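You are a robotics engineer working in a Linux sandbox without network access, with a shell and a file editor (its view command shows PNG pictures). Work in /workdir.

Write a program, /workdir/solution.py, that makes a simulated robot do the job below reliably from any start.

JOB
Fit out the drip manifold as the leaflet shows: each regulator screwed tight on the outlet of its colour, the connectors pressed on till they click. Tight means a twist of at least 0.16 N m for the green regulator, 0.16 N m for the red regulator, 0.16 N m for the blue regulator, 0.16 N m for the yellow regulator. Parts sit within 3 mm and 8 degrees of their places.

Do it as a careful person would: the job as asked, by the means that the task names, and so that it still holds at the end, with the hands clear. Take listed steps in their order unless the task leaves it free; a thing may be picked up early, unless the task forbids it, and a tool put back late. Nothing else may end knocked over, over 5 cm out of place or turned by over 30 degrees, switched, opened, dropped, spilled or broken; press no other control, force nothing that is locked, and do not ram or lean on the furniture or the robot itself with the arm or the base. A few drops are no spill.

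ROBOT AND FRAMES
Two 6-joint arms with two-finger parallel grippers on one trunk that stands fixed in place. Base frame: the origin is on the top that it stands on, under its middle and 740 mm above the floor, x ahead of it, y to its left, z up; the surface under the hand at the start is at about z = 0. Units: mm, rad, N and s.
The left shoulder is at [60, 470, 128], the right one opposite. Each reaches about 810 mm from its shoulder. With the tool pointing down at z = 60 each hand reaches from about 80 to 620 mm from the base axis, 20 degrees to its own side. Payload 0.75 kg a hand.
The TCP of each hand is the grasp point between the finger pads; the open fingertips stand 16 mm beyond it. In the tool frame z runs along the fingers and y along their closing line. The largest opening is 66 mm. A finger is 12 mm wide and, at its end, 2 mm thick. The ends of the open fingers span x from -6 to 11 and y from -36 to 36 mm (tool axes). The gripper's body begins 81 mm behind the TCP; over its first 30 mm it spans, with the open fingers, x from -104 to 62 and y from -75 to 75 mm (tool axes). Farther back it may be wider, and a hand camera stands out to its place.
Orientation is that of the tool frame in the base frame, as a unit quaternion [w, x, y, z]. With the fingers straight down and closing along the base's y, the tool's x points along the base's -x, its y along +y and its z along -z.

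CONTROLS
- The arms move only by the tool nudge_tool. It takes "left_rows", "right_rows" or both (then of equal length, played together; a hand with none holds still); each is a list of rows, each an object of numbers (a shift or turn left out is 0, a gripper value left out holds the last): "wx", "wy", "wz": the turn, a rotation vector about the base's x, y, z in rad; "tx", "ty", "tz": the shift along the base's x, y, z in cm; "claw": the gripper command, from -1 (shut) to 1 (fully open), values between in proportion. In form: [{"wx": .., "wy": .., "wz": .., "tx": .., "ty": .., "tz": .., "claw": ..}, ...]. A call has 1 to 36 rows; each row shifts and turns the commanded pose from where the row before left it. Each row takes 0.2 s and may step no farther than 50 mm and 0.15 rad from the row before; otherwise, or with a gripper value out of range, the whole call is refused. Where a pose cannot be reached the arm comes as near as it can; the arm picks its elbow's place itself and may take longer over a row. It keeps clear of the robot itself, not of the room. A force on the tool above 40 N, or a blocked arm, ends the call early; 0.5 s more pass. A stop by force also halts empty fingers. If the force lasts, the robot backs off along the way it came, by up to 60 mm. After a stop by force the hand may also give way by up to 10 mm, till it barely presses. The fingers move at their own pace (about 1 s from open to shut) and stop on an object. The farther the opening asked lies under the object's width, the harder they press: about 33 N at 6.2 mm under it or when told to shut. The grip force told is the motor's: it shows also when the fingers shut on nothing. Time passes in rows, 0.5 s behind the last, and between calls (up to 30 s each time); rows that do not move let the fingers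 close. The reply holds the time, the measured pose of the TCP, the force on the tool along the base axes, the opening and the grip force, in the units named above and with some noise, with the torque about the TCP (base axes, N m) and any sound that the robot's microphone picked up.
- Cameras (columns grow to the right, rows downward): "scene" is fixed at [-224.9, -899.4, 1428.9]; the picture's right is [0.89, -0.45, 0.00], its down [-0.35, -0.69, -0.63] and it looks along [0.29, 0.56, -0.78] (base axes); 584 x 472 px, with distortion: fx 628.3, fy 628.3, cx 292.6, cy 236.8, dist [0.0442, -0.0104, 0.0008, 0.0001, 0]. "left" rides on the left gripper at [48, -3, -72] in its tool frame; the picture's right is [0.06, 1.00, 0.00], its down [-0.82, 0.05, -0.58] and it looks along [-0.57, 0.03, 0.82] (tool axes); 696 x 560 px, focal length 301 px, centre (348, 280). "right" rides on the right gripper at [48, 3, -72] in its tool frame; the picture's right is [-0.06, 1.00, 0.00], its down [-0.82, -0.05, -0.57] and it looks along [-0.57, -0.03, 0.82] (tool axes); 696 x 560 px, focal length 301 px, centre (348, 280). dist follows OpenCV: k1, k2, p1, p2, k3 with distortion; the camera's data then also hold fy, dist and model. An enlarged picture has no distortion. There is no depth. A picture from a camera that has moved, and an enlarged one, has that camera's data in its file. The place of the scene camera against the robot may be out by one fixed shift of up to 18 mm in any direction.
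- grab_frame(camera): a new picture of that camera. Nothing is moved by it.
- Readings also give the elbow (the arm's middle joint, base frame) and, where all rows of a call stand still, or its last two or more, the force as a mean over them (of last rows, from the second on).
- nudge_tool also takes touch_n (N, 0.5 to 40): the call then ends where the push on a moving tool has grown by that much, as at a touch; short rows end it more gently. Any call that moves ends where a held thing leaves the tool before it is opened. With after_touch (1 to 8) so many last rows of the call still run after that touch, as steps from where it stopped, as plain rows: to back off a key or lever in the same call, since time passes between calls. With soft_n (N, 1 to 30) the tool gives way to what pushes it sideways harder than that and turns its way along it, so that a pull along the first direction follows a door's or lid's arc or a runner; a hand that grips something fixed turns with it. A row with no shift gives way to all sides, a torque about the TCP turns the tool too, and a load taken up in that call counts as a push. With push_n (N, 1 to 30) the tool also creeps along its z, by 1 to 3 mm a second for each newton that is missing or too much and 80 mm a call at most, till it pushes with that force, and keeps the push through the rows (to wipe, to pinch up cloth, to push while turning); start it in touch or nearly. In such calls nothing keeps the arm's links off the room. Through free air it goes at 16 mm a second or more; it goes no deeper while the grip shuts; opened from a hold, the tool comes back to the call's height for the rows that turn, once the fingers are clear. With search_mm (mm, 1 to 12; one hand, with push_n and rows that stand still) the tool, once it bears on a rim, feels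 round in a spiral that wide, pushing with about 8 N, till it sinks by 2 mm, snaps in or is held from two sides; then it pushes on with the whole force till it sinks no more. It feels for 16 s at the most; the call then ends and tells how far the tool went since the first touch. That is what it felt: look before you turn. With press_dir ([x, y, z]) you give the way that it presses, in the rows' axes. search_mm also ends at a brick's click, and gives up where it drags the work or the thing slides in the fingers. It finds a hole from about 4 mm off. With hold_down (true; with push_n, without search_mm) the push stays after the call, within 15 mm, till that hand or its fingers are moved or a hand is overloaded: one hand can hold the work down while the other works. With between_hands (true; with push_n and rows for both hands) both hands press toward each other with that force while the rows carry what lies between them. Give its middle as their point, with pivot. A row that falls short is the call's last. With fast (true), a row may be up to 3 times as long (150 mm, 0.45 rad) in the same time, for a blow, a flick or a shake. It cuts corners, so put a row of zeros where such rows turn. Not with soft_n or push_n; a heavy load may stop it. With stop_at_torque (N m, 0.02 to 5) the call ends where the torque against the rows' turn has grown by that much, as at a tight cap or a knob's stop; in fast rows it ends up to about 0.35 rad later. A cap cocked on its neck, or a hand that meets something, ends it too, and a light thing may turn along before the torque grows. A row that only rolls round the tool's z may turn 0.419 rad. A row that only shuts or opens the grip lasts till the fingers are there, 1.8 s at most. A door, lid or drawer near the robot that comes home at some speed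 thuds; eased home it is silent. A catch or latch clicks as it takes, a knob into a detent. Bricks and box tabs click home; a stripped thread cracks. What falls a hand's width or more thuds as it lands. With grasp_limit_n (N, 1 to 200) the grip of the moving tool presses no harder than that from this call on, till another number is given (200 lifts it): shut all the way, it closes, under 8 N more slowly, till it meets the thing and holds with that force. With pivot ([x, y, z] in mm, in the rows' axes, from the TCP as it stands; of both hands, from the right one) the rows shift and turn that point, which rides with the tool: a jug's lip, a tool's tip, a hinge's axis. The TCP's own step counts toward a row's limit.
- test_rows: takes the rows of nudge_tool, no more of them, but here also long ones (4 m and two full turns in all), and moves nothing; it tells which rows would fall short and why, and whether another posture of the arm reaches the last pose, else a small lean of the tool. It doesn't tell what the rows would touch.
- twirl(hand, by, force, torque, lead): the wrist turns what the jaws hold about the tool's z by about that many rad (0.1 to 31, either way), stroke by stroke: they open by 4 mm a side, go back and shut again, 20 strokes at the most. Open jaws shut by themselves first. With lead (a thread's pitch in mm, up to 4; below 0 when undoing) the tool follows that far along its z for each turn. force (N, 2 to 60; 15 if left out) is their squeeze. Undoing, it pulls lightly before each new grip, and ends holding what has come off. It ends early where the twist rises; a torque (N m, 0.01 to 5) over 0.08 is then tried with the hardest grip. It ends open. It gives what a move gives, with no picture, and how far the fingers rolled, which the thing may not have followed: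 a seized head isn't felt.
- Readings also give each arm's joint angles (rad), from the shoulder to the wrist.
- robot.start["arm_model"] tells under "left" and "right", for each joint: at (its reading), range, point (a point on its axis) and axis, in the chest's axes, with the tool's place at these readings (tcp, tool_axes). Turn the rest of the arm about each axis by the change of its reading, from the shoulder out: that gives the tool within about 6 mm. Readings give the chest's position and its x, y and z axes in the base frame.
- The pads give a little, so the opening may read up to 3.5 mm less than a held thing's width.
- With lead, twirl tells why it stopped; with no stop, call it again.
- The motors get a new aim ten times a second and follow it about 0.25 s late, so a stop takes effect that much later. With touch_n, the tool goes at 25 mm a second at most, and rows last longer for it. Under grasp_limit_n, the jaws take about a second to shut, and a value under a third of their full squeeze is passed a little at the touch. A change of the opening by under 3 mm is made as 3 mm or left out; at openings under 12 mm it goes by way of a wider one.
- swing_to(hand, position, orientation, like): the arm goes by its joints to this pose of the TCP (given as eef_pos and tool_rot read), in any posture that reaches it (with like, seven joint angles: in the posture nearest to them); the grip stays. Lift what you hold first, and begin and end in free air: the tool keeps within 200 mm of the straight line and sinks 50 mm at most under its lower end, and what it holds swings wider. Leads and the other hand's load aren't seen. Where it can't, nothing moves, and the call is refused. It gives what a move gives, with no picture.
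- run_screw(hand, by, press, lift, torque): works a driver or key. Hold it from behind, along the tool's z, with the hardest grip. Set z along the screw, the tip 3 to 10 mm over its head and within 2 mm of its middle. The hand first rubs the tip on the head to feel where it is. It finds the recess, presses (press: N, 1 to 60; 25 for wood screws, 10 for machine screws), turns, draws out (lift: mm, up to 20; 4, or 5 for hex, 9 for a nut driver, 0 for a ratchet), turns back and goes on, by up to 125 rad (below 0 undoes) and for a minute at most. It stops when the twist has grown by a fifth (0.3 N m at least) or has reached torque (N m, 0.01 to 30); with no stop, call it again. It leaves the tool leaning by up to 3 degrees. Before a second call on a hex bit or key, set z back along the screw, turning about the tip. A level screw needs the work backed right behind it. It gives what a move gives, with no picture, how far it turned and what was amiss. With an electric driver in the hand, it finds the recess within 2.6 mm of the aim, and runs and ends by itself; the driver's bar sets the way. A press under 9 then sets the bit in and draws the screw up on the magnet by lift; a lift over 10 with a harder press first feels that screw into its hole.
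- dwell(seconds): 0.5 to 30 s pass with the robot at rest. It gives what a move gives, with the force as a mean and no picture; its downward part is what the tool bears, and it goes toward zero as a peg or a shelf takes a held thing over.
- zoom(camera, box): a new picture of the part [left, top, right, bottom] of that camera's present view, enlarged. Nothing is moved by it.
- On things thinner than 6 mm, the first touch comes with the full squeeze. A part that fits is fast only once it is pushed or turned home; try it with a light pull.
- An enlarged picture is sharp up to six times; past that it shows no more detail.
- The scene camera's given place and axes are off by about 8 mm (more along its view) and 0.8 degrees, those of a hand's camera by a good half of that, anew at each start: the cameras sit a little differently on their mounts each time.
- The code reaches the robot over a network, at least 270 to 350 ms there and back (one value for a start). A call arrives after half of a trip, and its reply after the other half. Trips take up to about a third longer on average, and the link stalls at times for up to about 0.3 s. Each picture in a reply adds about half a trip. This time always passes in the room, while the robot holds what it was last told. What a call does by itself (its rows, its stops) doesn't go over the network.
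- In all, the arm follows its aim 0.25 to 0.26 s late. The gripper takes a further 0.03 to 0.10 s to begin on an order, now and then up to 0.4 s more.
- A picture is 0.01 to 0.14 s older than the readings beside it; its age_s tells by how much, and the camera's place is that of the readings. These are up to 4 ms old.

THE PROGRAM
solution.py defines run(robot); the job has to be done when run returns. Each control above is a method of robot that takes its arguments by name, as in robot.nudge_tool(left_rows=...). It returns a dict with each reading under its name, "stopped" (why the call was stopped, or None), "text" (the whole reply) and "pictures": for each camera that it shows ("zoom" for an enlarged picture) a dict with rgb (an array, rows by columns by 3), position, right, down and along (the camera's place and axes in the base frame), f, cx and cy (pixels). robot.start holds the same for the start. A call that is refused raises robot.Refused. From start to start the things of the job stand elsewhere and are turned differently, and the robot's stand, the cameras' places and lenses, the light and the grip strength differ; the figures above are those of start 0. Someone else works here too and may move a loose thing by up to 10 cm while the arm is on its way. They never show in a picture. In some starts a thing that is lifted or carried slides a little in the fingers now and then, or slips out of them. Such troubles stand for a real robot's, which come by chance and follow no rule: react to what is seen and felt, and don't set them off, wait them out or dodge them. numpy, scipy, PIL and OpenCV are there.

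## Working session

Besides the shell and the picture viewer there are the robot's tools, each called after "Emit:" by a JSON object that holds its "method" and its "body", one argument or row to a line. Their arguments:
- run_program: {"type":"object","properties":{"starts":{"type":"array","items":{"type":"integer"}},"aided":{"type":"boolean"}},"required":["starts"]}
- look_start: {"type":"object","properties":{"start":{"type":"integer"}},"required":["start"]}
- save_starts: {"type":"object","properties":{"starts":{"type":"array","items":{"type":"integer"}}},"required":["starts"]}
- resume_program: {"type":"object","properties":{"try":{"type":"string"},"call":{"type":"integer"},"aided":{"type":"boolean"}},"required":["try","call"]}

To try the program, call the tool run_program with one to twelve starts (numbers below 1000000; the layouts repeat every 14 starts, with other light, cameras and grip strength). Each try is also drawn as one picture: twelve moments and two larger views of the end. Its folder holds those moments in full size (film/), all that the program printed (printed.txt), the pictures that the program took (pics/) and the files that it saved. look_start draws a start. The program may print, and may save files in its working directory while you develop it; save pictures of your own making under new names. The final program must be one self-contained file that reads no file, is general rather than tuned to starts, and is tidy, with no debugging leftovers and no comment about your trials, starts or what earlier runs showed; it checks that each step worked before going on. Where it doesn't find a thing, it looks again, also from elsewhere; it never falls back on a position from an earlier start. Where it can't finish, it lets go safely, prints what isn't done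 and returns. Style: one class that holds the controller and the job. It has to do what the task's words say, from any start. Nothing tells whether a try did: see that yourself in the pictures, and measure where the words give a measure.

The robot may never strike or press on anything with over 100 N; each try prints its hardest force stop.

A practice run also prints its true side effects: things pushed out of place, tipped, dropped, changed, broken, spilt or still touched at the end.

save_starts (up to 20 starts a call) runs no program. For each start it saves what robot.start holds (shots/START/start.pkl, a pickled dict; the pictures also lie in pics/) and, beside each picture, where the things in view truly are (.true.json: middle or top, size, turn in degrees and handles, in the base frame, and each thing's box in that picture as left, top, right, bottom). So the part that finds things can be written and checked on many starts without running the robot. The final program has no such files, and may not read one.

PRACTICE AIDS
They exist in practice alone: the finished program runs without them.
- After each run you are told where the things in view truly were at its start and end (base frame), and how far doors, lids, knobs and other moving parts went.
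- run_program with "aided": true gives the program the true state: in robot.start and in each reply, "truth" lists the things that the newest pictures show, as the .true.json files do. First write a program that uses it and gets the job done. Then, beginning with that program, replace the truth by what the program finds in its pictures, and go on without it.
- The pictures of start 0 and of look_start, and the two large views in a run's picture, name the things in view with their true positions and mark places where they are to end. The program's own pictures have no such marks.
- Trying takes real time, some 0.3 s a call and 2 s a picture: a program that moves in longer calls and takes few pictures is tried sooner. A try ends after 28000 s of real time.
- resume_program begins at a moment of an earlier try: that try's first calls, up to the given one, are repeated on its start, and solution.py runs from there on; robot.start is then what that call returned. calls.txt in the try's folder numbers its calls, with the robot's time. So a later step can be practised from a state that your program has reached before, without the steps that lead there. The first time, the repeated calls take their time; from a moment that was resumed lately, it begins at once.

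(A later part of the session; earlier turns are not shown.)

```bash
cd /workdir; cat src/a_head.py; cat src/b_geom.py
```

```text
"""Fit out the drip manifold: strainers, collars, regulators, then hose connectors.

The arms' readings are some millimetres and degrees off, so one Kalman filter holds the errors of
both arms, the cameras' mounts and the poses of all things.  Each picture corrects it by fitting
the things' outlines to the edges that it shows.  Lengths are in mm, angles in rad.
"""
from contextlib import suppress
from itertools import permutations, product
from types import SimpleNamespace as Record

import cv2
import numpy as np
from scipy.spatial.transform import Rotation

HANDS = {"left": 1, "right": -1}
OTHER = {"left": "right", "right": "left"}
JOINTS = [0, 1, 3, 4, 5, 6]
COLOURS = ("green", "red", "blue", "yellow")
UP = np.array([0.0, 0.0, 1.0])
EYE = np.eye(3)
POINTING_DOWN = np.diag([-1.0, 1.0, -1.0])
TIP = 16.0          # from the TCP to the fingertips
WRIST = 200.0       # from the TCP back to the wrist's centre
STRETCH = 590.0     # from the shoulder to the wrist's centre, at the most
POLE = 58.0         # radius of the foot of the robot's trunk
ARM_FOOT = 85.0     # and of the plates that its arms stand on
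BOARD = 9.0         # top of the board over the table
BEYOND = 295.0      # how far past the manifold the leaflet may stand
TOUCH = 8.0         # N beyond the joints' friction that count as a touch
LEAN = 0.63         # of the tool that takes a lying part
PITCH = 1.8         # of the outlets' threads
STROKE = 2.2        # the wrist's roll to either side while it screws
SNUG = 0.1          # N m at which a light grip stops turning a regulator
TIGHT = 0.25        # N m that the regulator then has to resist
CHANCE_MATCH = 0.3  # share of an outline that may lie on edges by chance
GOOD_MATCH = 0.42   # that must do so for it to be trusted
FOUND_MATCH = 0.5   # for a thing to count as found anew
SURE_MATCH = 0.6    # for it to be believed in an unlikely place
CLEAR_MATCH = 0.8   # and for no other pose to be worth trying

# An arm's unknowns, with their spreads: joint offsets, sag of shoulder and elbow, shift of the
# stand, what is left over at the tool (it fades as the arm moves on), and the camera's mount.
OFFSETS, SAG, STAND, SLACK, MOUNT = (slice(0, 6), slice(6, 8), slice(8, 11), slice(11, 17),
                                     slice(17, 23))
ARM_SPREAD = np.r_[0.03, 0.015, 0.015, [0.06] * 3, [0.015] * 2, [8.0] * 3,
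                   [0.5] * 3, [0.003] * 3, [5.0] * 3, [0.008] * 3]

# Profiles of the round things, from the foot up.  A row: radius, height, fillet, how its circle
# shows (1 as a silhouette, 2 as a change of colour too), and how the wall above it shows (1 always,
# 2 from the side only).
PROFILES = {
    "strainer": [(0, 0.4, 0, 0, 0), (8.0, 0.4, 1, 1, 1), (7.9, 3, 0, 2, 0), (7.3, 3.1, 0, 0, 2),
                 (7.3, 26.5, 0, 0, 0), (7.8, 26.6, 0, 2, 1), (8.0, 30.6, 0, 1, 0),
                 (6.55, 32.2, 0, 1, 0), (0, 32.2, 0, 0, 0)],
    "collar": [(10, 0, 0, 0, 0), (12.4, 0, 1, 1, 1), (12.4, 11.6, 1.2, 1, 0),
               (8.7, 12.4, 1.2, 1, 0), (8.7, 0, 1, 1, 0), (10, 0, 0, 0, 0)],
    "regulator": [(0, 0.25, 0, 0, 0), (17.6, 0.25, 0.5, 1, 1), (18.25, 22.25, 0.5, 1, 0),
                  (17.1, 22.35, 0, 0, 1), (16.85, 45.5, 1, 1, 0), (15.2, 46.5, 0, 2, 0),
                  (15.5, 49.6, 1, 1, 0), (7.8, 49.6, 0, 0, 1), (7.6, 61.9, 0, 0, 0),
                  (8.3, 62.0, 0, 2, 0), (8.2, 65.1, 0, 2, 0), (7.65, 65.2, 0, 0, 1),
                  (7.75, 66.7, 0, 1, 0), (6.0, 68.5, 0, 1, 0), (0, 68.5, 0, 0, 0)],
    "connector": [(0, 0.1, 0, 0, 0), (14.2, 0.1, 0.3, 1, 1), (14.7, 17.4, 0, 1, 0),
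                  (12.95, 20.6, 0, 2, 1), (13.3, 32.6, 0, 1, 0), (6.25, 35, 0, 0, 1),
                  (6.6, 51, 0, 1, 1), (5.2, 56.6, 0, 1, 0), (0, 56.6, 0, 0, 0)],
    "outlet": [(0, -0.3, 0, 0, 0), (17.15, -0.3, 1.5, 1, 1), (17.15, 7.65, 1.5, 1, 0),
               (12.9, 6.85, 0, 2, 1), (12.85, 21, 1.5, 1, 0), (9.25, 23.2, 1.5, 1, 0),
               (9, 1, 0, 0, 0), (0, 1, 0, 0, 0)],
}

RIBBED = ("regulator", "connector")     # their outlines aren't quite round
STEPS = (1.0, 1.5, 2.2, 3.2)            # at which an outline may be sampled

# The manifold's frame lies on the board under its middle; y runs along the pipe.
OUTLETS = np.array([[0.0, y, 60.0] for y in (120, 40, -40, -120)])
LABEL = np.array([-47.55, 0.0, -41.7])          # middle of a label, from its outlet
LABEL_FRAMES = ((9.6, 30.1), (4.7, 25.2))       # half sizes of its coloured and its white field
PIPE_HEIGHT, PIPE_RADIUS = 37.0, 24.0
PLATE = ((-60, -180, 0), (45, 180, 18))         # opposite corners of the manifold's foot plate
PIPE = ((-20, -176, 20), (20, 176, 56))         # and of a box that its pipe fills
CLAMPS = [((-40, y - 8, 18), (40, y + 8, 24)) for y in (80, -80)]

# A finger as half-spaces n . (x, y outward from the pad, z) <= limit, and its three clearest edges.
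FINGER_NORMALS = np.array([[0, 0, 1], [0, 0, -1], [0, -1, -0.1], [0, 1, 0.46], [1, 0, 0.19],
                           [-1, 0, 0.37]])
FINGER_LIMITS = np.array([16.0, 81.0, -1.6, 9.1, 11.8, 7.3])
FINGER_EDGES = (((8.75, 0, 16), (-1.4, -0.11, 15.8), 10),
                ((-1.4, -0.11, 15.8), (-18.26, 4.61, -30), 30),
                ((13.71, 14, -11.24), (8.34, 1.68, 16.23), 20))
FINGER_CORNERS = np.array([(10, -1, 17), (-3, -1, 17), (10, 3, 17), (-26, 4, -45), (19, 4, -40),
                           (19, 30, -40), (22, 60, -50)])

# Points on the gripper's body, on its camera and on the wrist, in the tool's frame.
GRIPPER_BODY = np.array([(x, y, -81) for x in (-25, 10, 45) for y in range(-75, 76, 25)]
                        + [(x, y, z) for x in (-104, -65, 62) for y in (-30, 0, 30) for z in (-81, -111)]
                        + [(x, y, z) for x, z in ((65, -60), (30, -84)) for y in (-22, 22)]
                        + [(x, y, z) for x in (-40, 40) for y in (-40, 40) for z in (-160, -240)], float)
YAWS = np.radians(np.arange(-180, 180, 15))

# Per kind of part, in the leaflet's order: the colour that gives it away; the grip (fingertips over
# the foot, offset along the tool's x, width, squeeze); a second hold for when it lies hemmed in
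# (distance from the foot, width, turn of the fingers); and over the outlet's origin, the top of what
# it goes onto, then its foot once it has entered, when it has been put on and when it is home, and
# the leeway there.
KINDS = {
    "strainer": Record(colour="white", tips=24.0, offset=3.0, width=16, squeeze=10, hold=(16, 32, np.pi / 2),
                       mouth=22.5, entered=12.5, rest=2.5, seat=1.3, leeway=4.5),
    "collar": Record(colour="red", tips=4.0, offset=3.0, width=25, squeeze=3, hold=(6, 12, np.pi / 2),
                     mouth=33.5, entered=28.0, rest=22.7, seat=22.4, leeway=3.5),
    "regulator": Record(colour=None, tips=31.0, offset=0.0, width=34, squeeze=25, hold=(62, 16, 0),
                        mouth=35.0, entered=25.0, rest=15.0, seat=9.5, leeway=3.0),
    "connector": Record(colour="dark", tips=26.0, offset=2.0, width=26, squeeze=200, hold=(47, 13, 0),
                        mouth=78.0, entered=77.0, rest=62.0, seat=59.5, leeway=5.0),
}

# Viewpoints of the left hand (x, y, z, yaw), for a look at the manifold and at the hand's own side.
MANIFOLD_VIEWS = [(235, 130, 280, 0), (215, 190, 230, -0.45), (215, 50, 210, 0.25),
                  (170, 150, 300, 0), (330, 130, 280, 0), (300, 200, 280, -1.2), (420, 170, 240, 0)]
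TABLE_VIEWS = [(250, 250, 230, 0), (350, 290, 220, 0.3)]
SEARCH_SPOTS = [(x, y) for x in (140, 260, 330, 410) for y in (110, -110, 330, -330)]
def unit(v):
    return v / np.maximum(np.linalg.norm(v, axis=-1, keepdims=True), 1e-12)


def length(v):
    return float(np.linalg.norm(v))


def turn(rotvec):
    return cv2.Rodrigues(np.asarray(rotvec, float))[0]


def rotvec(matrix):
    return Rotation.from_matrix(matrix).as_rotvec()


def between(a, b):
    """The least rotation that takes direction a to direction b."""
    cross = np.cross(a, b)
    return turn(unit(cross) * np.arctan2(length(cross), a @ b))


def circle(count):
    """So many level directions, all round."""
    angles = np.arange(count) * 2 * np.pi / count
    return np.c_[np.cos(angles), np.sin(angles), 0 * angles]


def downward(yaw):
    return turn(UP * yaw) @ POINTING_DOWN


def row(shift, spin):
    return dict(zip(("tx", "ty", "tz", "wx", "wy", "wz"), np.r_[shift / 10, spin].tolist()))


def claw(opening):
    return min(1.0, opening / 33 - 1)


def twists(point, axes):
    """Columns (v, w): shifts along the axes, then turns about them through the point."""
    return np.block([[axes, np.cross(point, axes.T).T], [np.zeros((3, 3)), axes]])


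def forward(model, joints, chest):
    """Points on the joints' axes, these axes and the tool's pose, as the motors read them."""
    rot, shift, points, axes = EYE, np.zeros(3), [], []
    for j, angle in zip(JOINTS, joints):
        point, axis = rot @ model["point"][j] + shift, unit(rot @ model["axis"][j])
        step = turn(axis * (angle - model["at"][j]))
        rot, shift = step @ rot, step @ (shift - point) + point
        points.append(point + chest)
        axes.append(axis)
    return Record(points=np.array(points), axes=np.array(axes),
                  tcp=rot @ model["tcp"] + shift + chest, rot=rot @ np.array(model["tool_axes"]).T)


def lathe(profile):
    """A solid of revolution: its profile, the walls' normals and a grid of what lies inside."""
    rows = np.array(profile, float)
    steps = np.diff(rows[:, :2], axis=0)
    radius, height = rows[:, :2].max(0)
    corners = np.c_[np.where(rows[:, 0] > 0, rows[:, 0], -3), rows[:, 1] + 2]
    grid = np.zeros((int(4 * height + 16), int(4 * radius + 8)), np.uint8)
    cv2.fillPoly(grid, [np.round(corners * 64).astype(np.int32)], 1, shift=4)
    inside = cv2.distanceTransform(grid, cv2.DIST_L2, 3) > 1.8 + 1.2 * rows[:, 2].max()
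    shape = Record(rows=rows, normals=unit(np.c_[steps[:, 1], -steps[:, 0]]), inside=inside,
                   radius=radius, height=height)
    shape.samples = {step: profile_samples(shape, step) for step in STEPS}
    return shape


def profile_samples(shape, step):
    """Places on the circles and on the walls of a shape where its outline may run."""
    circles, walls = [], []
    for k in range(1, len(shape.rows) - 1):
        corner, (fillet, mark, wall) = shape.rows[k, :2], shape.rows[k, 2:]
        below, above = shape.normals[k - 1], shape.normals[k]
        if mark:
            centre = corner - fillet * (below + above) / (1 + below @ above)
            convex = below[0] * above[1] - below[1] * above[0] > 0.05
            angles = np.linspace(-np.pi, np.pi, int(2 * np.pi * corner[0] / step), endpoint=False)
            circles += [(*centre, fillet, *below, *above, angle, mark, convex) for angle in angles]
        if wall:
            run = shape.rows[k + 1, :2] - corner
            places = np.arange(fillet + step / 2, length(run) - shape.rows[k + 1, 2], step)
            walls += [(*(corner + unit(run) * s), *above, side, wall) for s in places for side in (1, -1)]
    return np.array(circles), np.array(walls)


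def outline(shape, eye, step):
    """Points and tangents of a shape's edges as seen from the eye, all in the shape's frame."""
    circles, walls = shape.samples[step]
    distance = max(np.hypot(eye[0], eye[1]), 1e-6)
    below, above, angle = circles[:, 3:5], circles[:, 5:7], circles[:, 7]
    sight = unit(np.c_[distance * np.cos(angle) - circles[:, 0], eye[2] - circles[:, 1]])
    facing = np.c_[(sight * below).sum(1), (sight * above).sum(1)]
    rim = (facing.prod(1) < 0) & (circles[:, 9] > 0)
    grazing = np.c_[sight[:, 1], -sight[:, 0]]
    grazing *= np.sign((grazing * (below + above)).sum(1, keepdims=True))
    place = circles[:, :2] + circles[:, 2:3] * np.where(rim[:, None], grazing, unit(below + above))
    shown = rim | ((circles[:, 8] > 1) & (facing.min(1) > 0.12))
    cosine = (walls[:, 0] - walls[:, 3] * (eye[2] - walls[:, 1]) / walls[:, 2]) / distance
    sides = np.c_[walls[:, :2], walls[:, 4] * np.arccos(np.clip(cosine, -1, 1)),
                  -walls[:, 3], walls[:, 2], 0 * cosine]
    sides = sides[(abs(cosine) < 0.98) & ((walls[:, 5] < 2) | (abs(eye[2]) < 1.2 * distance))]
    rows = np.r_[np.c_[place, angle, np.tile(UP, (len(angle), 1))][shown], sides]
    angle = rows[:, 2] + np.arctan2(eye[1], eye[0])
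    out = np.c_[np.cos(angle), np.sin(angle), 0 * angle]
    return (rows[:, :1] * out + rows[:, 1:2] * UP,
            rows[:, 3:4] * out + rows[:, 4:5] * UP + rows[:, 5:6] * np.cross(UP, out))


def straight_edges(edges):
    """Points and tangents along edges given as (one end, other end, number of points)."""
    points = [np.linspace(a, b, n + 2)[1:-1] for a, b, n in edges]
    tangents = [np.tile(unit(np.subtract(b, a)), (n, 1)) for a, b, n in edges]
    return np.concatenate(points), np.concatenate(tangents)


def label_edges(outlet):
    edges = []
    for x, y in LABEL_FRAMES:
        corners = outlet + LABEL + np.array([[x, y, 0], [-x, y, 0], [-x, -y, 0], [x, -y, 0]])
        edges += [(a, b, int(length(a - b) / 4)) for a, b in zip(corners, np.roll(corners, 1, 0))]
    return straight_edges(edges)


def finger_edges(gap):
    points, tangents = straight_edges(FINGER_EDGES)
    points[:, 1] += gap / 2
    return np.r_[points, points * [1, -1, 1]], np.r_[tangents, tangents * [-1, 1, -1]]


def behind_shape(shape, points, eye):
    """Which points the shape hides from the eye, all in the shape's frame."""
    rays = unit(eye - points)
    middle, reach = UP * shape.height / 2, np.hypot(shape.radius, shape.height / 2)
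    nearest = ((middle - points) * rays).sum(1)
    near = np.linalg.norm(points + nearest[:, None] * rays - middle, axis=1) < reach
    near &= nearest > -reach
    hidden = np.zeros(len(points), bool)
    if near.any():
        along = nearest[near, None] + np.arange(-reach, reach, 0.8)
        probes = points[near, None] + along[..., None] * rays[near, None]
        rows, columns = shape.inside.shape
        row = np.clip((4 * probes[..., 2] + 8).astype(int), 0, rows - 1)
        column = np.minimum((4 * np.hypot(probes[..., 0], probes[..., 1])).astype(int), columns - 1)
        hidden[near] = (shape.inside[row, column] & (along > 0.5)).any(1)
    return hidden


def behind_fingers(points, eye, gap, margin):
    """Which points the fingers hide from the eye, all in the tool's frame."""
    hidden = np.zeros(len(points), bool)
    for side in (1, -1):
        start = points * [1, side, 1] - [0, gap / 2, 0]
        room = FINGER_LIMITS + margin - start @ FINGER_NORMALS.T
        rate = ((eye - points) * [1, side, 1]) @ FINGER_NORMALS.T + 1e-9
        enter = np.where(rate < 0, room / rate, 0).max(1)
        leave = np.where(rate > 0, room / rate, 1).min(1)
        hidden |= enter < leave
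    return hidden


def behind_pipe(points, eye):
    """Which points the pipe hides from the eye, all in the manifold's frame."""
    start = points[:, ::2] - [0, PIPE_HEIGHT]
    rays = unit(eye[::2] - points[:, ::2])
    nearest = -(start * rays).sum(1)
    miss = np.linalg.norm(start + nearest[:, None] * rays, axis=1)
    return (nearest > 0) & (miss < PIPE_RADIUS) & (abs(points[:, 1]) < PIPE[1][1] + 10)


def project(camera, points):
    local = (points - camera.eye) @ camera.axes
    depth = np.maximum(local[..., 2], 1e-3)
    return camera.centre + camera.f * local[..., :2] / depth[..., None], depth


def hull_pixels(camera, points):
    """The corners of the convex hull of these points in the picture, if all lie before the camera."""
    pixels, depth = project(camera, points)
    return cv2.convexHull(np.round(pixels * (depth.min() > 5)).astype(np.int32))


def cast(camera, pixels, height):
    """Where the rays through these pixels meet a level plane."""
    rays = np.c_[(pixels - camera.centre) / camera.f, np.ones(len(pixels))] @ camera.axes.T
    return camera.eye + rays * ((height - camera.eye[2]) / np.minimum(rays[:, 2], -1e-3))[:, None]


def edge_normals(camera, points, tangents):
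    """Pixels of edge points, the edges' normals, and how far a twist shifts them along these."""
    pixels, depth = project(camera, points)
    along = unit(project(camera, points + 0.05 * tangents)[0] - pixels)
    normals = np.c_[along[:, 1], -along[:, 0]]
    slant = (normals * (pixels - camera.centre)).sum(1) / camera.f
    rate = np.c_[normals, -slant] * (camera.f / depth)[:, None] @ camera.axes.T
    return pixels, normals, np.c_[rate, np.cross(points, rate)]


def sample(image, pixels):
    pixels = np.asarray(pixels, np.float32)
    return cv2.remap(image, pixels[..., 0], pixels[..., 1], cv2.INTER_LINEAR,
                     borderMode=cv2.BORDER_REPLICATE)


def opponent_colours(rgb):
    mix = np.array([[0.33, 0.33, 0.33], [0.8, -0.8, 0], [0.45, 0.45, -0.9]], np.float32)
    return cv2.transform(cv2.GaussianBlur(rgb.astype(np.float32), (0, 0), 0.8), mix)


def nearest_edges(image, pixels, normals, radius):
    """For each pixel: how far along its normal an edge lies, and how distinct that is (0 to 1)."""
    steps = np.arange(-radius - 1, radius + 1.01, 0.5)
    line = pixels[:, None] + steps[:, None] * normals[:, None]
    aside = (normals[:, ::-1] * [-1.3, 1.3])[:, None]
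    profile = (sample(image, line - aside) + sample(image, line) + sample(image, line + aside)) / 3
    rise = np.linalg.norm(profile[:, 2:] - profile[:, :-2], axis=2)
    before, here, after, steps = rise[:, :-2], rise[:, 1:-1], rise[:, 2:], steps[2:-2]
    contrast = here / (profile[:, 2:-2, 0] + 35) * ((here >= before) & (here > after))
    best = np.arange(len(pixels)), (np.sqrt(contrast) * np.exp(-0.8 * (steps / radius) ** 2)).argmax(1)
    bend = np.minimum(before[best] - 2 * here[best] + after[best], -1e-6)
    offset = steps[best[1]] + np.clip(0.25 * (before[best] - after[best]) / bend, -0.25, 0.25)
    return offset, np.clip(contrast[best] / 0.07, 0, 1) ** 2


def edge_tensor(image, scale):
    """The squares and the product of the resized picture's slopes, relative to its brightness."""
    small = cv2.resize(image, None, fx=scale, fy=scale, interpolation=cv2.INTER_AREA)
    small = cv2.GaussianBlur(small, (0, 0), 0.8)
    dx, dy = cv2.Sobel(small, -1, 1, 0), cv2.Sobel(small, -1, 0, 1)
    norm = (8 * (small[..., 0] + 35)) ** -2
    return [cv2.transform(a * b, np.ones((1, 3))) * norm for a, b in ((dx, dx), (dx, dy), (dy, dy))]


def edge_directions(image, scale):
    """Eight maps of the picture, resized: how much of an edge there is across each direction."""
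    xx, xy, yy = edge_tensor(image, scale)
    weight = 0.005 / np.maximum(xx + yy, 0.005)
    maps = np.stack([np.sqrt(weight * abs(c * c * xx + 2 * c * s * xy + s * s * yy))
                     for c, s, _ in circle(16)[:8].tolist()])
    return maps - maps.mean(0)


def busy_pixels(image, allowed, size):
    """The middles of patches of about this size with sharp edges in all directions, busiest first."""
    xx, xy, yy = edge_tensor(image, 1.0)
    weight = allowed * (xx + yy > 0.022 ** 2) / (xx + yy + 1e-9)
    xx, xy, yy = (cv2.GaussianBlur(part * weight, (0, 0), size / 3) for part in (xx, xy, yy))
    busy = (xx + yy - np.hypot(xx - yy, 2 * xy)) / 2
    peaks = (busy == cv2.dilate(busy, np.ones((int(size) | 1,) * 2))) & (busy > 0.045)
    return np.argwhere(peaks)[np.argsort(-busy[peaks]), ::-1].astype(float)


def best_shift(maps, pixels, normals, radius):
    """The shift of an outline, within the radius, that lays it best on the edges; and its score."""
    every = slice(None, None, 1 + len(pixels) // 130)
    direction = np.round(np.arctan2(normals[every, 1], normals[every, 0]) * 8 / np.pi).astype(int) % 8
    u, v = np.round(pixels[every]).astype(int).T
    steps = np.arange(-int(radius), int(radius) + 1)
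    rows = np.clip(v[:, None] + steps, 0, maps.shape[1] - 1)
    columns = np.clip(u[:, None] + steps, 0, maps.shape[2] - 1)
    score = maps[direction[:, None, None], rows[:, :, None], columns[:, None, :]].mean(0)
    score *= np.exp(-0.3 * (steps[:, None] ** 2 + steps ** 2) / radius ** 2)
    row, column = np.unravel_index(score.argmax(), score.shape)
    return np.array([steps[column], steps[row]], float), score.max()


def wood_colour(rgb):
    """The board's colour in this picture, or None where it shows too little of it."""
    pixels = rgb[::4, ::4].reshape(-1, 3) + 1.0
    warm, yellow = np.log(pixels[:, :2] / pixels[:, 1:]).T
    wood = (abs(warm - 0.28) < 0.2) & (abs(yellow - 0.38) < 0.28) & (pixels[:, 0] > 120)
    return np.median(pixels[wood], axis=0) if wood.mean() > 0.06 else None


def colour_masks(rgb, wood):
    """Where the picture shows each of the colours that matter, judged against the board's."""
    logs = np.log((cv2.GaussianBlur(rgb, (0, 0), 0.8) + np.float32(8)) / (wood + 8).astype(np.float32))
    light, warm, yellow = logs.mean(2), logs[..., 0] - logs[..., 1], logs[..., 1] - logs[..., 2]
    standing_out = cv2.morphologyEx(logs[..., 2], cv2.MORPH_TOPHAT, np.ones((61, 61), np.uint8))
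    return {"red": (warm > 0.3) & (yellow < 0.25),
            "green": (warm < -0.42) & (yellow > -0.05),
            "blue": (yellow < -0.55) & (warm < -0.2),
            "yellow": (yellow > 0.4) & (abs(warm) < 0.2),
            "white": (logs[..., 2] > 0.3) & (yellow < -0.16) & (standing_out > 0.3),
            "dark": (light < -0.6) & (yellow < -0.14) & (yellow > -0.55) & (warm < 0.03),
            "wood": (warm > -0.12) & (warm < 0.15) & (abs(yellow) < 0.2)}


def blobs(mask):
    """The convex hulls of a mask's patches, each with the number of pixels within its border."""
    closed = cv2.morphologyEx(mask.astype(np.uint8), cv2.MORPH_CLOSE, np.ones((3, 3), np.uint8))
    borders = cv2.findContours(closed, cv2.RETR_EXTERNAL, cv2.CHAIN_APPROX_SIMPLE)[0]
    return [(cv2.convexHull(border)[:, 0].astype(float), cv2.contourArea(border))
            for border in borders if cv2.contourArea(border) > 20]


def footprint(camera, hull, height):
    """Middle, short side and long side of the rectangle round a blob laid on a level plane."""
    middle, sides, _ = cv2.minAreaRect(cast(camera, hull, height)[:, :2].astype(np.float32))
    return np.r_[middle, height], min(sides), max(sides)


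SHAPES = {kind: lathe(profile) for kind, profile in PROFILES.items()}
```

```bash
cd /workdir; sed -n 1,300p src/c_est.py
```

```text
class Unfinished(Exception):
    """A step could not be done."""


class Mishap(Exception):
    """A step went wrong, and may be tried again."""


class ManifoldFitter:
    def __init__(self, robot):
        self.robot = robot
        self.now = robot.start
        self.chest = np.array(robot.start["chest position"])
        self.state, self.cov = np.zeros(0), np.zeros((0, 0))
        self.arms = {hand: self.new_arm(hand) for hand in HANDS}
        self.manifold = self.new_thing("manifold")
        self.parts = [self.new_thing(kind, KINDS[kind].colour or colour)
                      for kind in KINDS for colour in COLOURS]
        self.manifold_lost = False
        self.outlet_colours = []

    # ---- the estimate: arms, cameras and things ----

    def new_unknowns(self, spread):
        first = len(self.state)
        self.state = np.r_[self.state, np.zeros(len(spread))]
        self.cov = np.pad(self.cov, (0, len(spread)))
        self.cov[first:, first:] = np.diag(np.square(spread))
        return slice(first, len(self.state))

    def new_arm(self, hand):
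        position, rot, _ = self.reading(hand)
        picture = self.now["pictures"][hand]
        lens = np.array([47.5, -2.9 * HANDS[hand], -72.0])
        return Record(slot=self.new_unknowns(ARM_SPREAD), model=self.now["arm_model"][hand],
                      lens=lens, lens_axes=rot.T @ self.picture_axes(picture),
                      lens_bias=picture["position"] - position - rot @ lens,
                      last_view=(position, rot), wood=np.array([217.0, 167.0, 111.0]), told=rot,
                      held=None, tries=0, pushes=[0.0])

    def new_thing(self, kind, colour=None):
        return Record(kind=kind, colour=colour, shape=SHAPES.get(kind), slot=self.new_unknowns([1.0] * 6),
                      axes=EYE, hand=None, known=False, outlet=None, match=0.0, shown=0.0, searches=0,
                      finds=[], picks=0, clicked=False)

    def reading(self, hand):
        rot = Rotation.from_quat(np.roll(self.now[hand + "_tool_rot"], -1)).as_matrix()
        return np.array(self.now[hand + "_eef_pos"]), rot, np.array(self.now[hand + "_joint angles"])[JOINTS]

    def gap(self, hand):
        return self.now[hand + "_finger_gap"]

    @staticmethod
    def picture_axes(picture):
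        return Rotation.from_matrix(np.c_[picture["right"], picture["down"], picture["along"]]).as_matrix()

    def bend(self, hand, chain):
        """The motion that takes the tool from where it is read to where it truly is."""
        errors = self.state[self.arms[hand].slot]
        levers = np.cross(chain.points[4] - chain.points[1:3], -UP) / 400
        levers = (levers * chain.axes[1:3]).sum(1)
        angles = errors[OFFSETS] + np.r_[0, errors[SAG] * levers, 0, 0, 0]
        rot, shift = EYE, errors[STAND] + errors[SLACK][:3]
        for point, axis, angle in zip(chain.points, chain.axes, angles):
            step = turn(axis * angle)
            rot, shift = rot @ step, shift + rot @ (point - step @ point)
        step = turn(errors[SLACK][3:])
        tcp = rot @ chain.tcp + shift
        return step @ rot, step @ (shift - tcp) + tcp, levers

    def tool(self, hand, reading=None):
        """The tool's true pose, with its twist for each unknown."""
        arm = self.arms[hand]
        position, rot, joints = reading or self.reading(hand)
        chain = forward(arm.model, joints, self.chest)
        bend, shift, levers = self.bend(hand, chain)
        origin = bend @ position + shift
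        turns = np.r_[np.cross(chain.points, chain.axes).T, chain.axes.T]
        free = twists(origin, EYE)
        rates = np.zeros((6, len(self.state)))
        rates[:, arm.slot] = np.c_[turns, turns[:, 1:3] * levers, free[:, :3], free, np.zeros((6, 6))]
        return Record(origin=origin, axes=bend @ rot, rates=rates)

    def camera(self, view):
        arm, tool = self.arms[view.hand], self.tool(view.hand, view.reading)
        mount = self.state[arm.slot][MOUNT]
        eye = tool.origin + tool.axes @ (arm.lens + mount[:3])
        rates = tool.rates.copy()
        rates[:, arm.slot][:, MOUNT] = twists(eye, tool.axes)
        return Record(eye=eye, axes=tool.axes @ turn(mount[3:]) @ arm.lens_axes, f=view.f,
                      centre=view.centre, rates=rates, tool=tool)

    def carrier(self, thing, tool=None):
        """The frame that a thing rides on: a tool, the manifold or the room."""
        if thing.hand:
            return tool or self.tool(thing.hand)
        if thing.outlet is not None:
            return self.pose(self.manifold)
        return Record(origin=np.zeros(3), axes=EYE, rates=np.zeros((6, len(self.state))))

    def pose(self, thing, tool=None):
        """A thing's pose, with its twist for each unknown."""
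        frame, values = self.carrier(thing, tool), self.state[thing.slot]
        origin = frame.origin + frame.axes @ values[:3]
        rates = frame.rates.copy()
        rates[:, thing.slot] = twists(origin, frame.axes)
        return Record(origin=origin, axes=frame.axes @ turn(values[3:]) @ thing.axes, rates=rates)

    def shift(self, thing, origin, axes):
        """Believe a thing to be at this pose, as surely as before."""
        frame = self.carrier(thing)
        self.state = self.state.copy()
        self.state[thing.slot] = np.r_[(origin - frame.origin) @ frame.axes, 0, 0, 0]
        thing.axes, thing.known = frame.axes.T @ axes, True

    def put(self, thing, origin, axes, spread):
        """Believe a thing to be at this pose, within a spread in the frame that it rides on."""
        self.shift(thing, origin, axes)
        self.cov = self.cov.copy()
        self.cov[thing.slot] = self.cov[:, thing.slot] = 0
        self.doubt(thing, spread)

    def doubt(self, thing, spread):
        self.cov = self.cov.copy()
        self.cov[thing.slot, thing.slot] += np.diag(np.square(spread))

    def fade_slack(self, view):
        arm = self.arms[view.hand]
        position, rot, _ = view.reading
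        keep = np.exp(-0.05 - length(position - arm.last_view[0]) / 120
                      - length(rotvec(rot @ arm.last_view[1].T)))
        arm.last_view = position, rot
        slack = np.arange(len(self.state))[arm.slot][SLACK]
        factors = np.ones(len(self.state))
        factors[slack] = keep
        self.state, self.cov = self.state * factors, self.cov * np.outer(factors, factors)
        self.cov[slack, slack] += (1 - keep ** 2) * ARM_SPREAD[SLACK] ** 2

    def correct(self, prior, terms, scales):
        """One robust Gauss-Newton step from the prior on these terms; gives the covariance."""
        step = np.zeros(len(self.state))
        for scale in scales:
            information, pull = np.zeros_like(self.cov), np.zeros_like(step)
            for term in terms:
                residual = term.offsets - term.shifts @ (term.rates @ step)
                weighted = term.shifts.T * term.weights / (1 + (residual / scale) ** 2) ** 2
                information += term.rates.T @ (weighted @ term.shifts) @ term.rates
                pull += term.rates.T @ (weighted @ term.offsets)
            cov = np.linalg.solve(np.eye(len(step)) + self.cov @ information, self.cov)
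            step = cov @ (pull + information @ (self.state - prior)) + prior - self.state
        self.state = self.state + step
        return (cov + cov.T) / 2

    def outlet(self, index):
        """The origin of an outlet."""
        manifold = self.pose(self.manifold)
        return manifold.origin + manifold.axes @ OUTLETS[index]

    def solids(self, tool=None, hand=None):
        """The round things that stand about, or are in this hand, each with its pose."""
        solids = [Record(thing=part, shape=part.shape, **vars(self.pose(part, tool)))
                  for part in self.parts if part.known and part.hand in (None, hand)]
        if self.manifold.known:
            solids += [Record(thing=self.manifold, shape=SHAPES["outlet"], origin=self.outlet(index),
                              axes=self.pose(self.manifold).axes) for index in range(len(OUTLETS))]
        return solids

    # ---- looking ----

    def picture(self, hand, at=None, zoom=2.0):
        """A picture of the hand's camera, enlarged round a point if one is given."""
        arm = self.arms[hand]
        if at is None:
            picture = self.robot.grab_frame(camera=hand)["pictures"][hand]
        else:
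            wide = self.robot.start["pictures"][hand]
            size = np.array(wide["rgb"].shape[1::-1])
            whole = Record(hand=hand, reading=None, f=wide["f"], centre=size / 2)
            half = size / 2 / zoom
            middle = np.clip(project(self.camera(whole), at)[0], half, size - half)
            box = [int(value) for value in np.r_[middle - half, middle + half]]
            picture = self.robot.zoom(camera=hand, box=box)["pictures"]["zoom"]
        rot = self.picture_axes(picture) @ arm.lens_axes.T
        position = picture["position"] - arm.lens_bias - rot @ arm.lens
        rgb = np.ascontiguousarray(picture["rgb"][..., :3])
        wood = wood_colour(rgb) if at is None else None
        if wood is not None:
            arm.wood = wood
        view = Record(hand=hand, reading=(position, rot, self.reading(hand)[2]), gap=self.gap(hand),
                      rgb=rgb, image=opponent_colours(rgb), f=picture["f"], maps=None, masks=None,
                      centre=np.array([picture["cx"], picture["cy"]]) - 0.5,
                      size=np.array(rgb.shape[1::-1]), scale=min(1.0, 300 / picture["f"]))
        return view

    def maps(self, view):
        if view.maps is None:
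            view.maps = edge_directions(view.image, view.scale)
        return view.maps

    def masks(self, view):
        if view.masks is None:
            view.masks = colour_masks(view.rgb, self.arms[view.hand].wood)
        return view.masks

    def contours(self, view, things):
        """The edges of these things that the picture ought to show, in each thing's own frame."""
        camera = self.camera(view)
        tool, solids, contours = camera.tool, self.solids(camera.tool, view.hand), []
        for solid in solids:
            middle, depth = project(camera, solid.origin + solid.axes[:, 2] * solid.shape.height / 2)
            solid.pixel, solid.span = middle, camera.f * (0.6 * solid.shape.height + 20) / depth
            solid.shown = depth > 30 and (abs(middle - view.size / 2) < view.size / 2 + 2 * solid.span).all()
            solid.step = STEPS[abs(np.array(STEPS) - 2.5 * depth / camera.f).argmin()]
        for solid in solids:
            if not solid.shown or not any(solid.thing is thing for thing in things):
                continue
            pose = self.pose(solid.thing, tool)
            points, tangents = outline(solid.shape, (camera.eye - solid.origin) @ solid.axes, solid.step)
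            offset = (solid.origin - pose.origin) @ pose.axes
            points = points + offset
            if solid.thing.hand and solid.thing.kind == "collar":
                across = tool.axes[:, 1] @ pose.axes
                points -= np.outer(points @ across, across) * np.clip(1 - view.gap / (2 * solid.shape.radius), 0, 0.3)
            if solid.thing is self.manifold:
                points, tangents = map(np.concatenate, zip((points, tangents), label_edges(offset)))
            world = pose.origin + points @ pose.axes.T
            shown = (abs(project(camera, world)[0] - view.size / 2) < view.size / 2 - 6).all(1)
            shown &= ~behind_fingers((world - tool.origin) @ tool.axes, (camera.eye - tool.origin) @ tool.axes,
                                     view.gap, -0.5 if solid.thing.hand else 1.2)
            if self.manifold.known:
                frame = self.pose(self.manifold)
                shown &= ~behind_pipe((world - frame.origin) @ frame.axes, (camera.eye - frame.origin) @ frame.axes)
            for other in solids:
                if other.shown and length(other.pixel - solid.pixel) < other.span + 2 * solid.span:
                    shown[shown] = ~behind_shape(other.shape, (world[shown] - other.origin) @ other.axes,
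                                                 (camera.eye - other.origin) @ other.axes)
            if shown.sum() >= 20:
                contours.append(Record(thing=solid.thing, points=points[shown], tangents=tangents[shown],
                                       shown=shown.mean(), extent=shown.sum() * solid.step))
        return contours

    def finger_contour(self, view):
        camera = self.camera(view)
        points, tangents = finger_edges(view.gap)
        pixels = project(camera, camera.tool.origin + points @ camera.tool.axes.T)[0]
        shown = (abs(pixels - view.size / 2) < view.size / 2 - 6).all(1)
        return Record(thing=None, points=points[shown], tangents=tangents[shown])

    def edge_term(self, camera, contour):
        """Where a contour falls in the picture, and how the unknowns move it."""
        pose = self.pose(contour.thing, camera.tool) if contour.thing else camera.tool
        points = pose.origin + contour.points @ pose.axes.T
        pixels, normals, shifts = edge_normals(camera, points, contour.tangents @ pose.axes.T)
        per_mm = camera.f / project(camera, points.mean(0))[1]
        weight = min(1, 40 / len(points)) / (0.4 ** 2 + (0.2 * per_mm) ** 2)
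        return Record(pixels=pixels, normals=normals, shifts=shifts, rates=pose.rates - camera.rates,
                      per_mm=per_mm, weights=np.full(len(points), weight))

    def rough_term(self, view, contour):
        """Lay a contour on the edges as a whole, as far as it is uncertain."""
        term = self.edge_term(self.camera(view), contour)
        variance = ((term.shifts @ (term.rates @ self.cov @ term.rates.T)) * term.shifts).sum(1)
        radius = np.clip((3 * np.sqrt(variance.max()) + term.per_mm) * view.scale, 3, 42)
        pixels = (term.pixels + 0.5) * view.scale - 0.5
        shift, term.score = best_shift(self.maps(view), pixels, term.normals, radius)
        term.offsets = term.normals @ shift / view.scale
        term.weights = term.weights / 10
        return term

    def fit_finely(self, view, contours, prior, radii):
        """Draw each point of the contours to its nearest edge; note how well each then matches."""
        for radius in np.array(radii) / np.sqrt(view.scale):
            camera, before = self.camera(view), self.state
            terms = [self.edge_term(camera, contour) for contour in contours]
            for term in terms:
                term.offsets, term.distinct = nearest_edges(view.image, term.pixels, term.normals, radius)
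                term.weights = term.weights * term.distinct
            cov = self.correct(prior, terms, [radius, radius / 2, radius / 2.5])
        for contour, term in zip(contours, terms):
            residual = term.offsets - term.shifts @ (term.rates @ (self.state - before))
            rough = 0.27 if contour.thing and contour.thing.kind in RIBBED else 0.15
            contour.match = (term.distinct * (abs(residual) < 0.5 + rough * term.per_mm)).mean()
        return cov

    def fit(self, view, things):
        """Correct the estimate by these things' edges; a thing that doesn't match is left out."""
        prior, fingers = self.state, []
        if not self.arms[view.hand].held and view.gap > 15:
            fingers = [contour for contour in [self.finger_contour(view)] if len(contour.points) > 30]
        for thing in things:
            thing.match, thing.shown = 0.0, 0.0
        terms = [self.rough_term(view, contour) for contour in self.contours(view, things)]
        if terms:
            self.correct(prior, terms, np.array([60, 20, 10, 5]) / view.scale)
        contours = self.contours(view, things) + fingers
        if contours:
            self.fit_finely(view, contours, prior, (6, 4.5, 3.5, 3))
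        good = [contour for contour in contours if contour.match > GOOD_MATCH]
        if good:
            self.cov = self.fit_finely(view, good, prior, (3, 2.5))
```

```bash
cd /workdir; sed -n 300,555p src/c_est.py
```

```text
            self.cov = self.fit_finely(view, good, prior, (3, 2.5))
        else:
            self.state = prior
        for contour in contours:
            if contour.thing:
                contour.thing.match = max(contour.thing.match, contour.match)
                contour.thing.shown = max(contour.thing.shown, contour.shown)
        return contours

    def fit_from(self, view, part, poses, spread, favour):
        """Fit a part from where it is believed to be, and from the likeliest of these other poses,
        which have to match better by the favour.  The fit that explains most of the picture is kept;
        tells whether it is to be trusted."""
        before = self.state, self.cov
        results = [(0.0, 0.0, *before, part.axes)]

        def attempt(bonus):
            extent = sum(contour.extent for contour in self.fit(view, [part]) if contour.thing)
            if part.match + bonus / 2 > GOOD_MATCH:
                results.append((extent * (part.match + bonus - CHANCE_MATCH), part.match,
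                                self.state, self.cov, part.axes))
            return part.match + bonus > CLEAR_MATCH

        def promise(pose):
            self.state, self.cov = before
            self.put(part, *pose, spread)
            return sum(self.rough_term(view, contour).score for contour in self.contours(view, [part]))

        if not (part.known and attempt(favour)):
            for pose in sorted(poses, key=promise, reverse=True)[:4]:
                promise(pose)
                if attempt(0):
                    break
        _, part.match, self.state, self.cov, part.axes = max(results, key=lambda result: result[0])
        part.known = True
        return part.match > GOOD_MATCH

    def track(self, view, but=None):
        """Fit the known things; the manifold stands loose, so where it doesn't match it may have slid.

        A strainer in its outlet is left out: it shows too little there.
        """
        self.fade_slack(view)
        things = [self.manifold] + [part for part in self.parts if part is not but
                                    and not (part.kind == "strainer" and part.outlet is not None)]
        before = self.state, self.cov
        for slide, needed in ((0, FOUND_MATCH), (3, SURE_MATCH), (9, SURE_MATCH), (0, 0)):
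            self.state, self.cov = before
            self.doubt(self.manifold, [slide, slide, 0, 0, 0, slide / 200])
            contours = [contour for contour in self.fit(view, things)
                        if contour.thing and (contour.thing is self.manifold or contour.thing.outlet is not None)]
            extents = [contour.extent for contour in contours]
            if sum(extents) < 80:
                return
            match = np.average([contour.match for contour in contours], weights=extents)
            if match >= needed:
                self.manifold_lost = match < GOOD_MATCH
                return

    def close_up(self, hand, part):
        """An enlarged picture of a part, with everything else fitted."""
        view = self.picture(hand, self.middle(part, 0.25 if part.hand else 0.5))
        self.track(view, but=part)
        return view

    def inspect(self, hand, part, poses=(), spread=None, favour=0.2):
        """Fit a part in a close-up; tells whether it was made out."""
        return self.fit_from(self.close_up(hand, part), part, poses, spread, favour)

    def is_evident(self, view, part):
        """Whether the edges round the manifold are explained clearly better with a part than without."""
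        things = [self.manifold] + [other for other in self.parts if other.outlet is not None or other is part]
        before, scores = (self.state, self.cov), []
        for known in (False, True):
            part.known = known
            scores.append(sum(contour.extent * (contour.match - FOUND_MATCH)
                              for contour in self.fit(view, things) if contour.thing))
            self.state, self.cov = before
        return scores[1] - scores[0] > part.shape.radius ** 2 / 5

    def calibrate_mount(self, view):
        """Find the camera's place on the hand from the fingers, the darkest things that it sees."""
        arm, contour, prior = self.arms[view.hand], self.finger_contour(view), self.state
        camera, light = self.camera(view), np.log(view.image[..., 0] + 20)
        points = camera.tool.origin + contour.points @ camera.tool.axes.T
        inward = 4 * self.edge_term(camera, contour).normals
        shifts = 1.5 * np.mgrid[-12:13, -12:13, -14:15].reshape(3, -1).T
        pixels = project(camera, points - (shifts @ camera.tool.axes.T)[:, None])[0]
        contrast = np.clip(sample(light, pixels - inward) - sample(light, pixels + inward), -0.7, 0.7)
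        self.state = prior.copy()
        self.state[arm.slot][MOUNT][:3] += shifts[contrast.mean(1).argmax()]
        cov = self.fit_finely(view, [contour], prior, (8, 6, 4, 3))
        found = contour.match > 0.7
        self.state, self.cov = (self.state, cov) if found else (prior, self.cov)
        return found

    def find_labels(self, view):
        """Rows of the four coloured labels, each with the manifold's pose that it suggests."""
        camera, height, found = self.camera(view), BOARD + OUTLETS[0, 2] + LABEL[2], []
        for colour in COLOURS:
            for hull, _ in blobs(self.masks(view)[colour]):
                middle, short, long = footprint(camera, hull, height)
                if 12 < short < 29 and 48 < long < 74:
                    found.append((colour, middle))
        for (_, first), (_, last) in permutations(found, 2):
            places = np.linspace(first, last, 4)
            colours, middles = zip(*(min(found, key=lambda label: length(label[1] - place)) for place in places))
            if 195 < length(first - last) < 285 and len(set(colours)) == 4 and abs(middles - places).max() < 13:
                along = unit(first - last)
                axes = np.c_[np.cross(along, UP), along, UP]
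                origin = np.r_[(np.mean(middles, axis=0) - axes @ LABEL)[:2], BOARD]
                yield Record(colours=colours, middles=middles, origin=origin, axes=axes)

    def find_marks(self, view):
        """The manifold's labels and coloured rings in the picture; the rings tell which way it faces."""
        camera = self.camera(view)
        for labels in self.find_labels(view):
            marks = []
            for colour, label, outlet in zip(labels.colours, labels.middles, OUTLETS):
                marks.append((outlet + LABEL, label))
                for hull, _ in blobs(self.masks(view)[colour]):
                    middle, short, long = footprint(camera, hull, BOARD + outlet[2] + 6)
                    if 15 < short and 27 < long < 52 and length((middle - label + labels.axes @ LABEL)[:2]) < 25:
                        marks.append((outlet + 6 * UP, middle))
            if len(marks) >= 6:
                points, places = np.repeat(marks, 2, axis=0).transpose(1, 0, 2)
                return Record(view=view, thing=self.manifold, points=points, pixels=project(camera, places)[0],
                              tangents=np.tile(EYE[:2], (len(marks), 1)), **vars(labels))
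        return None

    def fit_marks(self, sightings):
        """Place the manifold and correct both arms by all sightings of its marks at once."""
        self.put(self.manifold, sightings[0].origin, sightings[0].axes, [60, 60, 0.01, 1e-4, 1e-4, 0.5])
        self.outlet_colours = sightings[0].colours
        prior = self.state
        for scale in (200, 100, 50, 20, 10, 10):
            terms = [self.edge_term(self.camera(marks.view), marks) for marks in sightings]
            for term, marks in zip(terms, sightings):
                term.offsets = ((marks.pixels - term.pixels) * term.normals).sum(1)
                term.weights[:] = (3 * term.per_mm) ** -2
            cov = self.correct(prior, terms, [2 * scale, scale])
        self.cov = cov

    def unexplained(self, view):
        """Where the picture shows neither the fingers nor any known thing."""
        camera = self.camera(view)
        tool, free = camera.tool, np.zeros(view.size[::-1], np.float32)
        free[3:int(0.62 * view.size[1]), 3:-3] = 1
        hulls = [self.silhouette(camera, solid, solid.shape.rows, 2.5) for solid in self.solids(tool, view.hand)]
        frame = self.pose(self.manifold)
        labels = [(outlet + LABEL - [11, 32, 0], outlet + LABEL + [11, 32, 1]) for outlet in OUTLETS]
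        for low, high in [PIPE] + CLAMPS + labels:
            box = np.array(np.meshgrid(*zip(low, high))).reshape(3, -1).T
            hulls.append(hull_pixels(camera, frame.origin + box @ frame.axes.T))
        for side in (1, -1):
            corners = (FINGER_CORNERS + [0, view.gap / 2, 0]) * [1, side, 1]
            hulls.append(hull_pixels(camera, tool.origin + corners @ tool.axes.T))
        for hull in hulls:
            cv2.fillConvexPoly(free, hull, 0)
        return free

    def ground(self, view, place, radius):
        """The height of what a thing stands on, and how doubtful that is."""
        frame = self.pose(self.manifold)
        x, y, _ = (place - frame.origin) @ frame.axes
        if PLATE[0][0] < x < PLATE[1][0] and PLATE[0][1] < y < PLATE[1][1]:
            return BOARD + PLATE[1][2], 4.0
        ring = np.r_[place[:2], BOARD / 2] + radius * circle(24)
        wood = sample(self.masks(view)["wood"].astype(np.float32), project(self.camera(view), ring[None])[0])
        return (BOARD if wood.mean() > 0.3 else 0.0), (0.1 if abs(wood.mean() - 0.45) > 0.35 else 3.0)

    def missing(self):
        return [part for part in self.parts if not part.known]

    def silhouette(self, camera, solid, rows, margin=0.0):
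        """The pixels round a body of these (radius, height) rows at a solid's pose."""
        rings = [circle(12) * (radius + margin) + UP * z for radius, z in rows[:, :2]]
        return hull_pixels(camera, solid.origin + np.concatenate(rings) @ solid.axes.T)

    def colour_of(self, view, regulator):
        """The colour that a regulator shows most of, its nipple with the red ring aside."""
        camera, pose, rows = self.camera(view), self.pose(regulator), regulator.shape.rows
        body = np.zeros(view.size[::-1], np.uint8)
        cv2.fillConvexPoly(body, self.silhouette(camera, pose, rows[rows[:, 0] > 10]), 1)
        cv2.fillConvexPoly(body, self.silhouette(camera, pose, rows[rows[:, 1] > 55], 2), 0)
        return max(COLOURS, key=lambda colour: self.masks(view)[colour][body > 0].sum())

    def note_find(self, part):
        """Note where a part seems to be; tells whether it hasn't twice been sought there in vain."""
        part.finds.append(self.middle(part))
        return sum(length(place - part.finds[-1]) < 8 for place in part.finds) < 3

    def reversed_pose(self, part):
        return self.middle(part, 1), self.pose(part).axes @ POINTING_DOWN

    def try_patch(self, view, part, pixel, free):
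        """See whether a patch is this part, standing, lying or propped up, and make sure in a close-up."""
        camera, before = self.camera(view), (self.state, self.cov)
        height, radius = part.shape.height, part.shape.radius
        floor, doubt = self.ground(view, cast(camera, pixel[None], BOARD + radius)[0], radius + 14)
        centre = cast(camera, pixel[None], floor + radius)[0]
        ways = [np.cos(slope) * way + np.sin(slope) * UP
                for slope, count in ((0, 16), (0.4, 12), (-0.4, 12), (1.2, 5)) for way in circle(count)]
        poses = [(centre - 0.6 * height * way, between(UP, way)) for way in ways]

        def fits(picture, pixel):
            self.state, self.cov = before
            foot = cast(camera, pixel[None], floor + 0.6 * height)[0] - 0.6 * height * UP
            self.put(part, foot, EYE, [7, 7, doubt, 0.001, 0.001, 0.001])
            self.fit_from(picture, part, poses, [7, 7, 4, 0.15, 0.15, 0.2], 0.2)
            pose, ends = self.pose(part), np.array([self.middle(part, 0), self.middle(part, 1)])
            poses.extend([(pose.origin, pose.axes)] + [self.reversed_pose(part)] * (not self.stands(part)))
            lowest = ends[:, 2].min() - radius * length(pose.axes[:2, 2])
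            clear = sample(free, project(self.camera(view), np.linspace(*ends, 9))[0][None]).mean()
            self.log('   patch', part.kind, part.colour, pixel, '%.2f %.2f' % (part.match, clear), self.pose(part).origin, self.pose(part).axes[:, 2], doubt, '%.0f' % lowest)
            return (part.match > FOUND_MATCH and clear > 0.6 and -12 < lowest < floor + 12
                    and ends[:, 0].mean() < self.pose(self.manifold).origin[0] + BEYOND - 25
                    and (part.kind != "regulator" or self.colour_of(view, part) == part.colour))

        found = fits(view, pixel)
        if found:
            middle = self.middle(part, 0.6)
            found = fits(self.picture(view.hand, middle, 3.0), project(self.camera(view), middle)[0])
        if not (found and self.note_find(part)):
            self.state, self.cov = before
            part.known = False

    def find_parts(self, view):
        """Try the picture's unexplained patches for the missing parts whose colours they show."""
        camera, free = self.camera(view), self.unexplained(view)
        per_mm = camera.f / camera.eye[2]
        for pixel in busy_pixels(view.image, free, 27 * per_mm)[:20]:
            x, y, _ = cast(camera, pixel[None], BOARD)[0] - self.chest
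            if not (20 < x < 570 and abs(y) < 520 and np.hypot(x, y) > POLE):
                continue
            window = pixel + per_mm * np.mgrid[-20:21, -20:21].T
            shown = {colour: sample(mask * free, window).sum() for colour, mask in self.masks(view).items()}
            sorts = {(part.kind, part.colour): part for part in self.missing()}
            for part in sorted(sorts.values(), key=lambda part: (-part.shape.radius, -shown[part.colour])):
                if shown[part.colour] > 25 and sample(free, pixel[None, None]):
                    self.try_patch(view, part, pixel, free)
                    if part.known:
                        free = self.unexplained(view)

    def middle(self, part, share=0.5):
        pose = self.pose(part)
        return pose.origin + pose.axes[:, 2] * share * part.shape.height

    def take_stock(self, view):
        """Fit all that the picture shows, forget loose parts that are gone, and look for the missing."""
        self.track(view)
        for part in self.parts:
            if part.outlet is None and not part.hand and part.shown > 0.4 and part.match < 0.25:
                part.known &= project(self.camera(view), self.middle(part))[0][1] > 0.62 * view.size[1]
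        if self.missing():
            self.find_parts(view)
```

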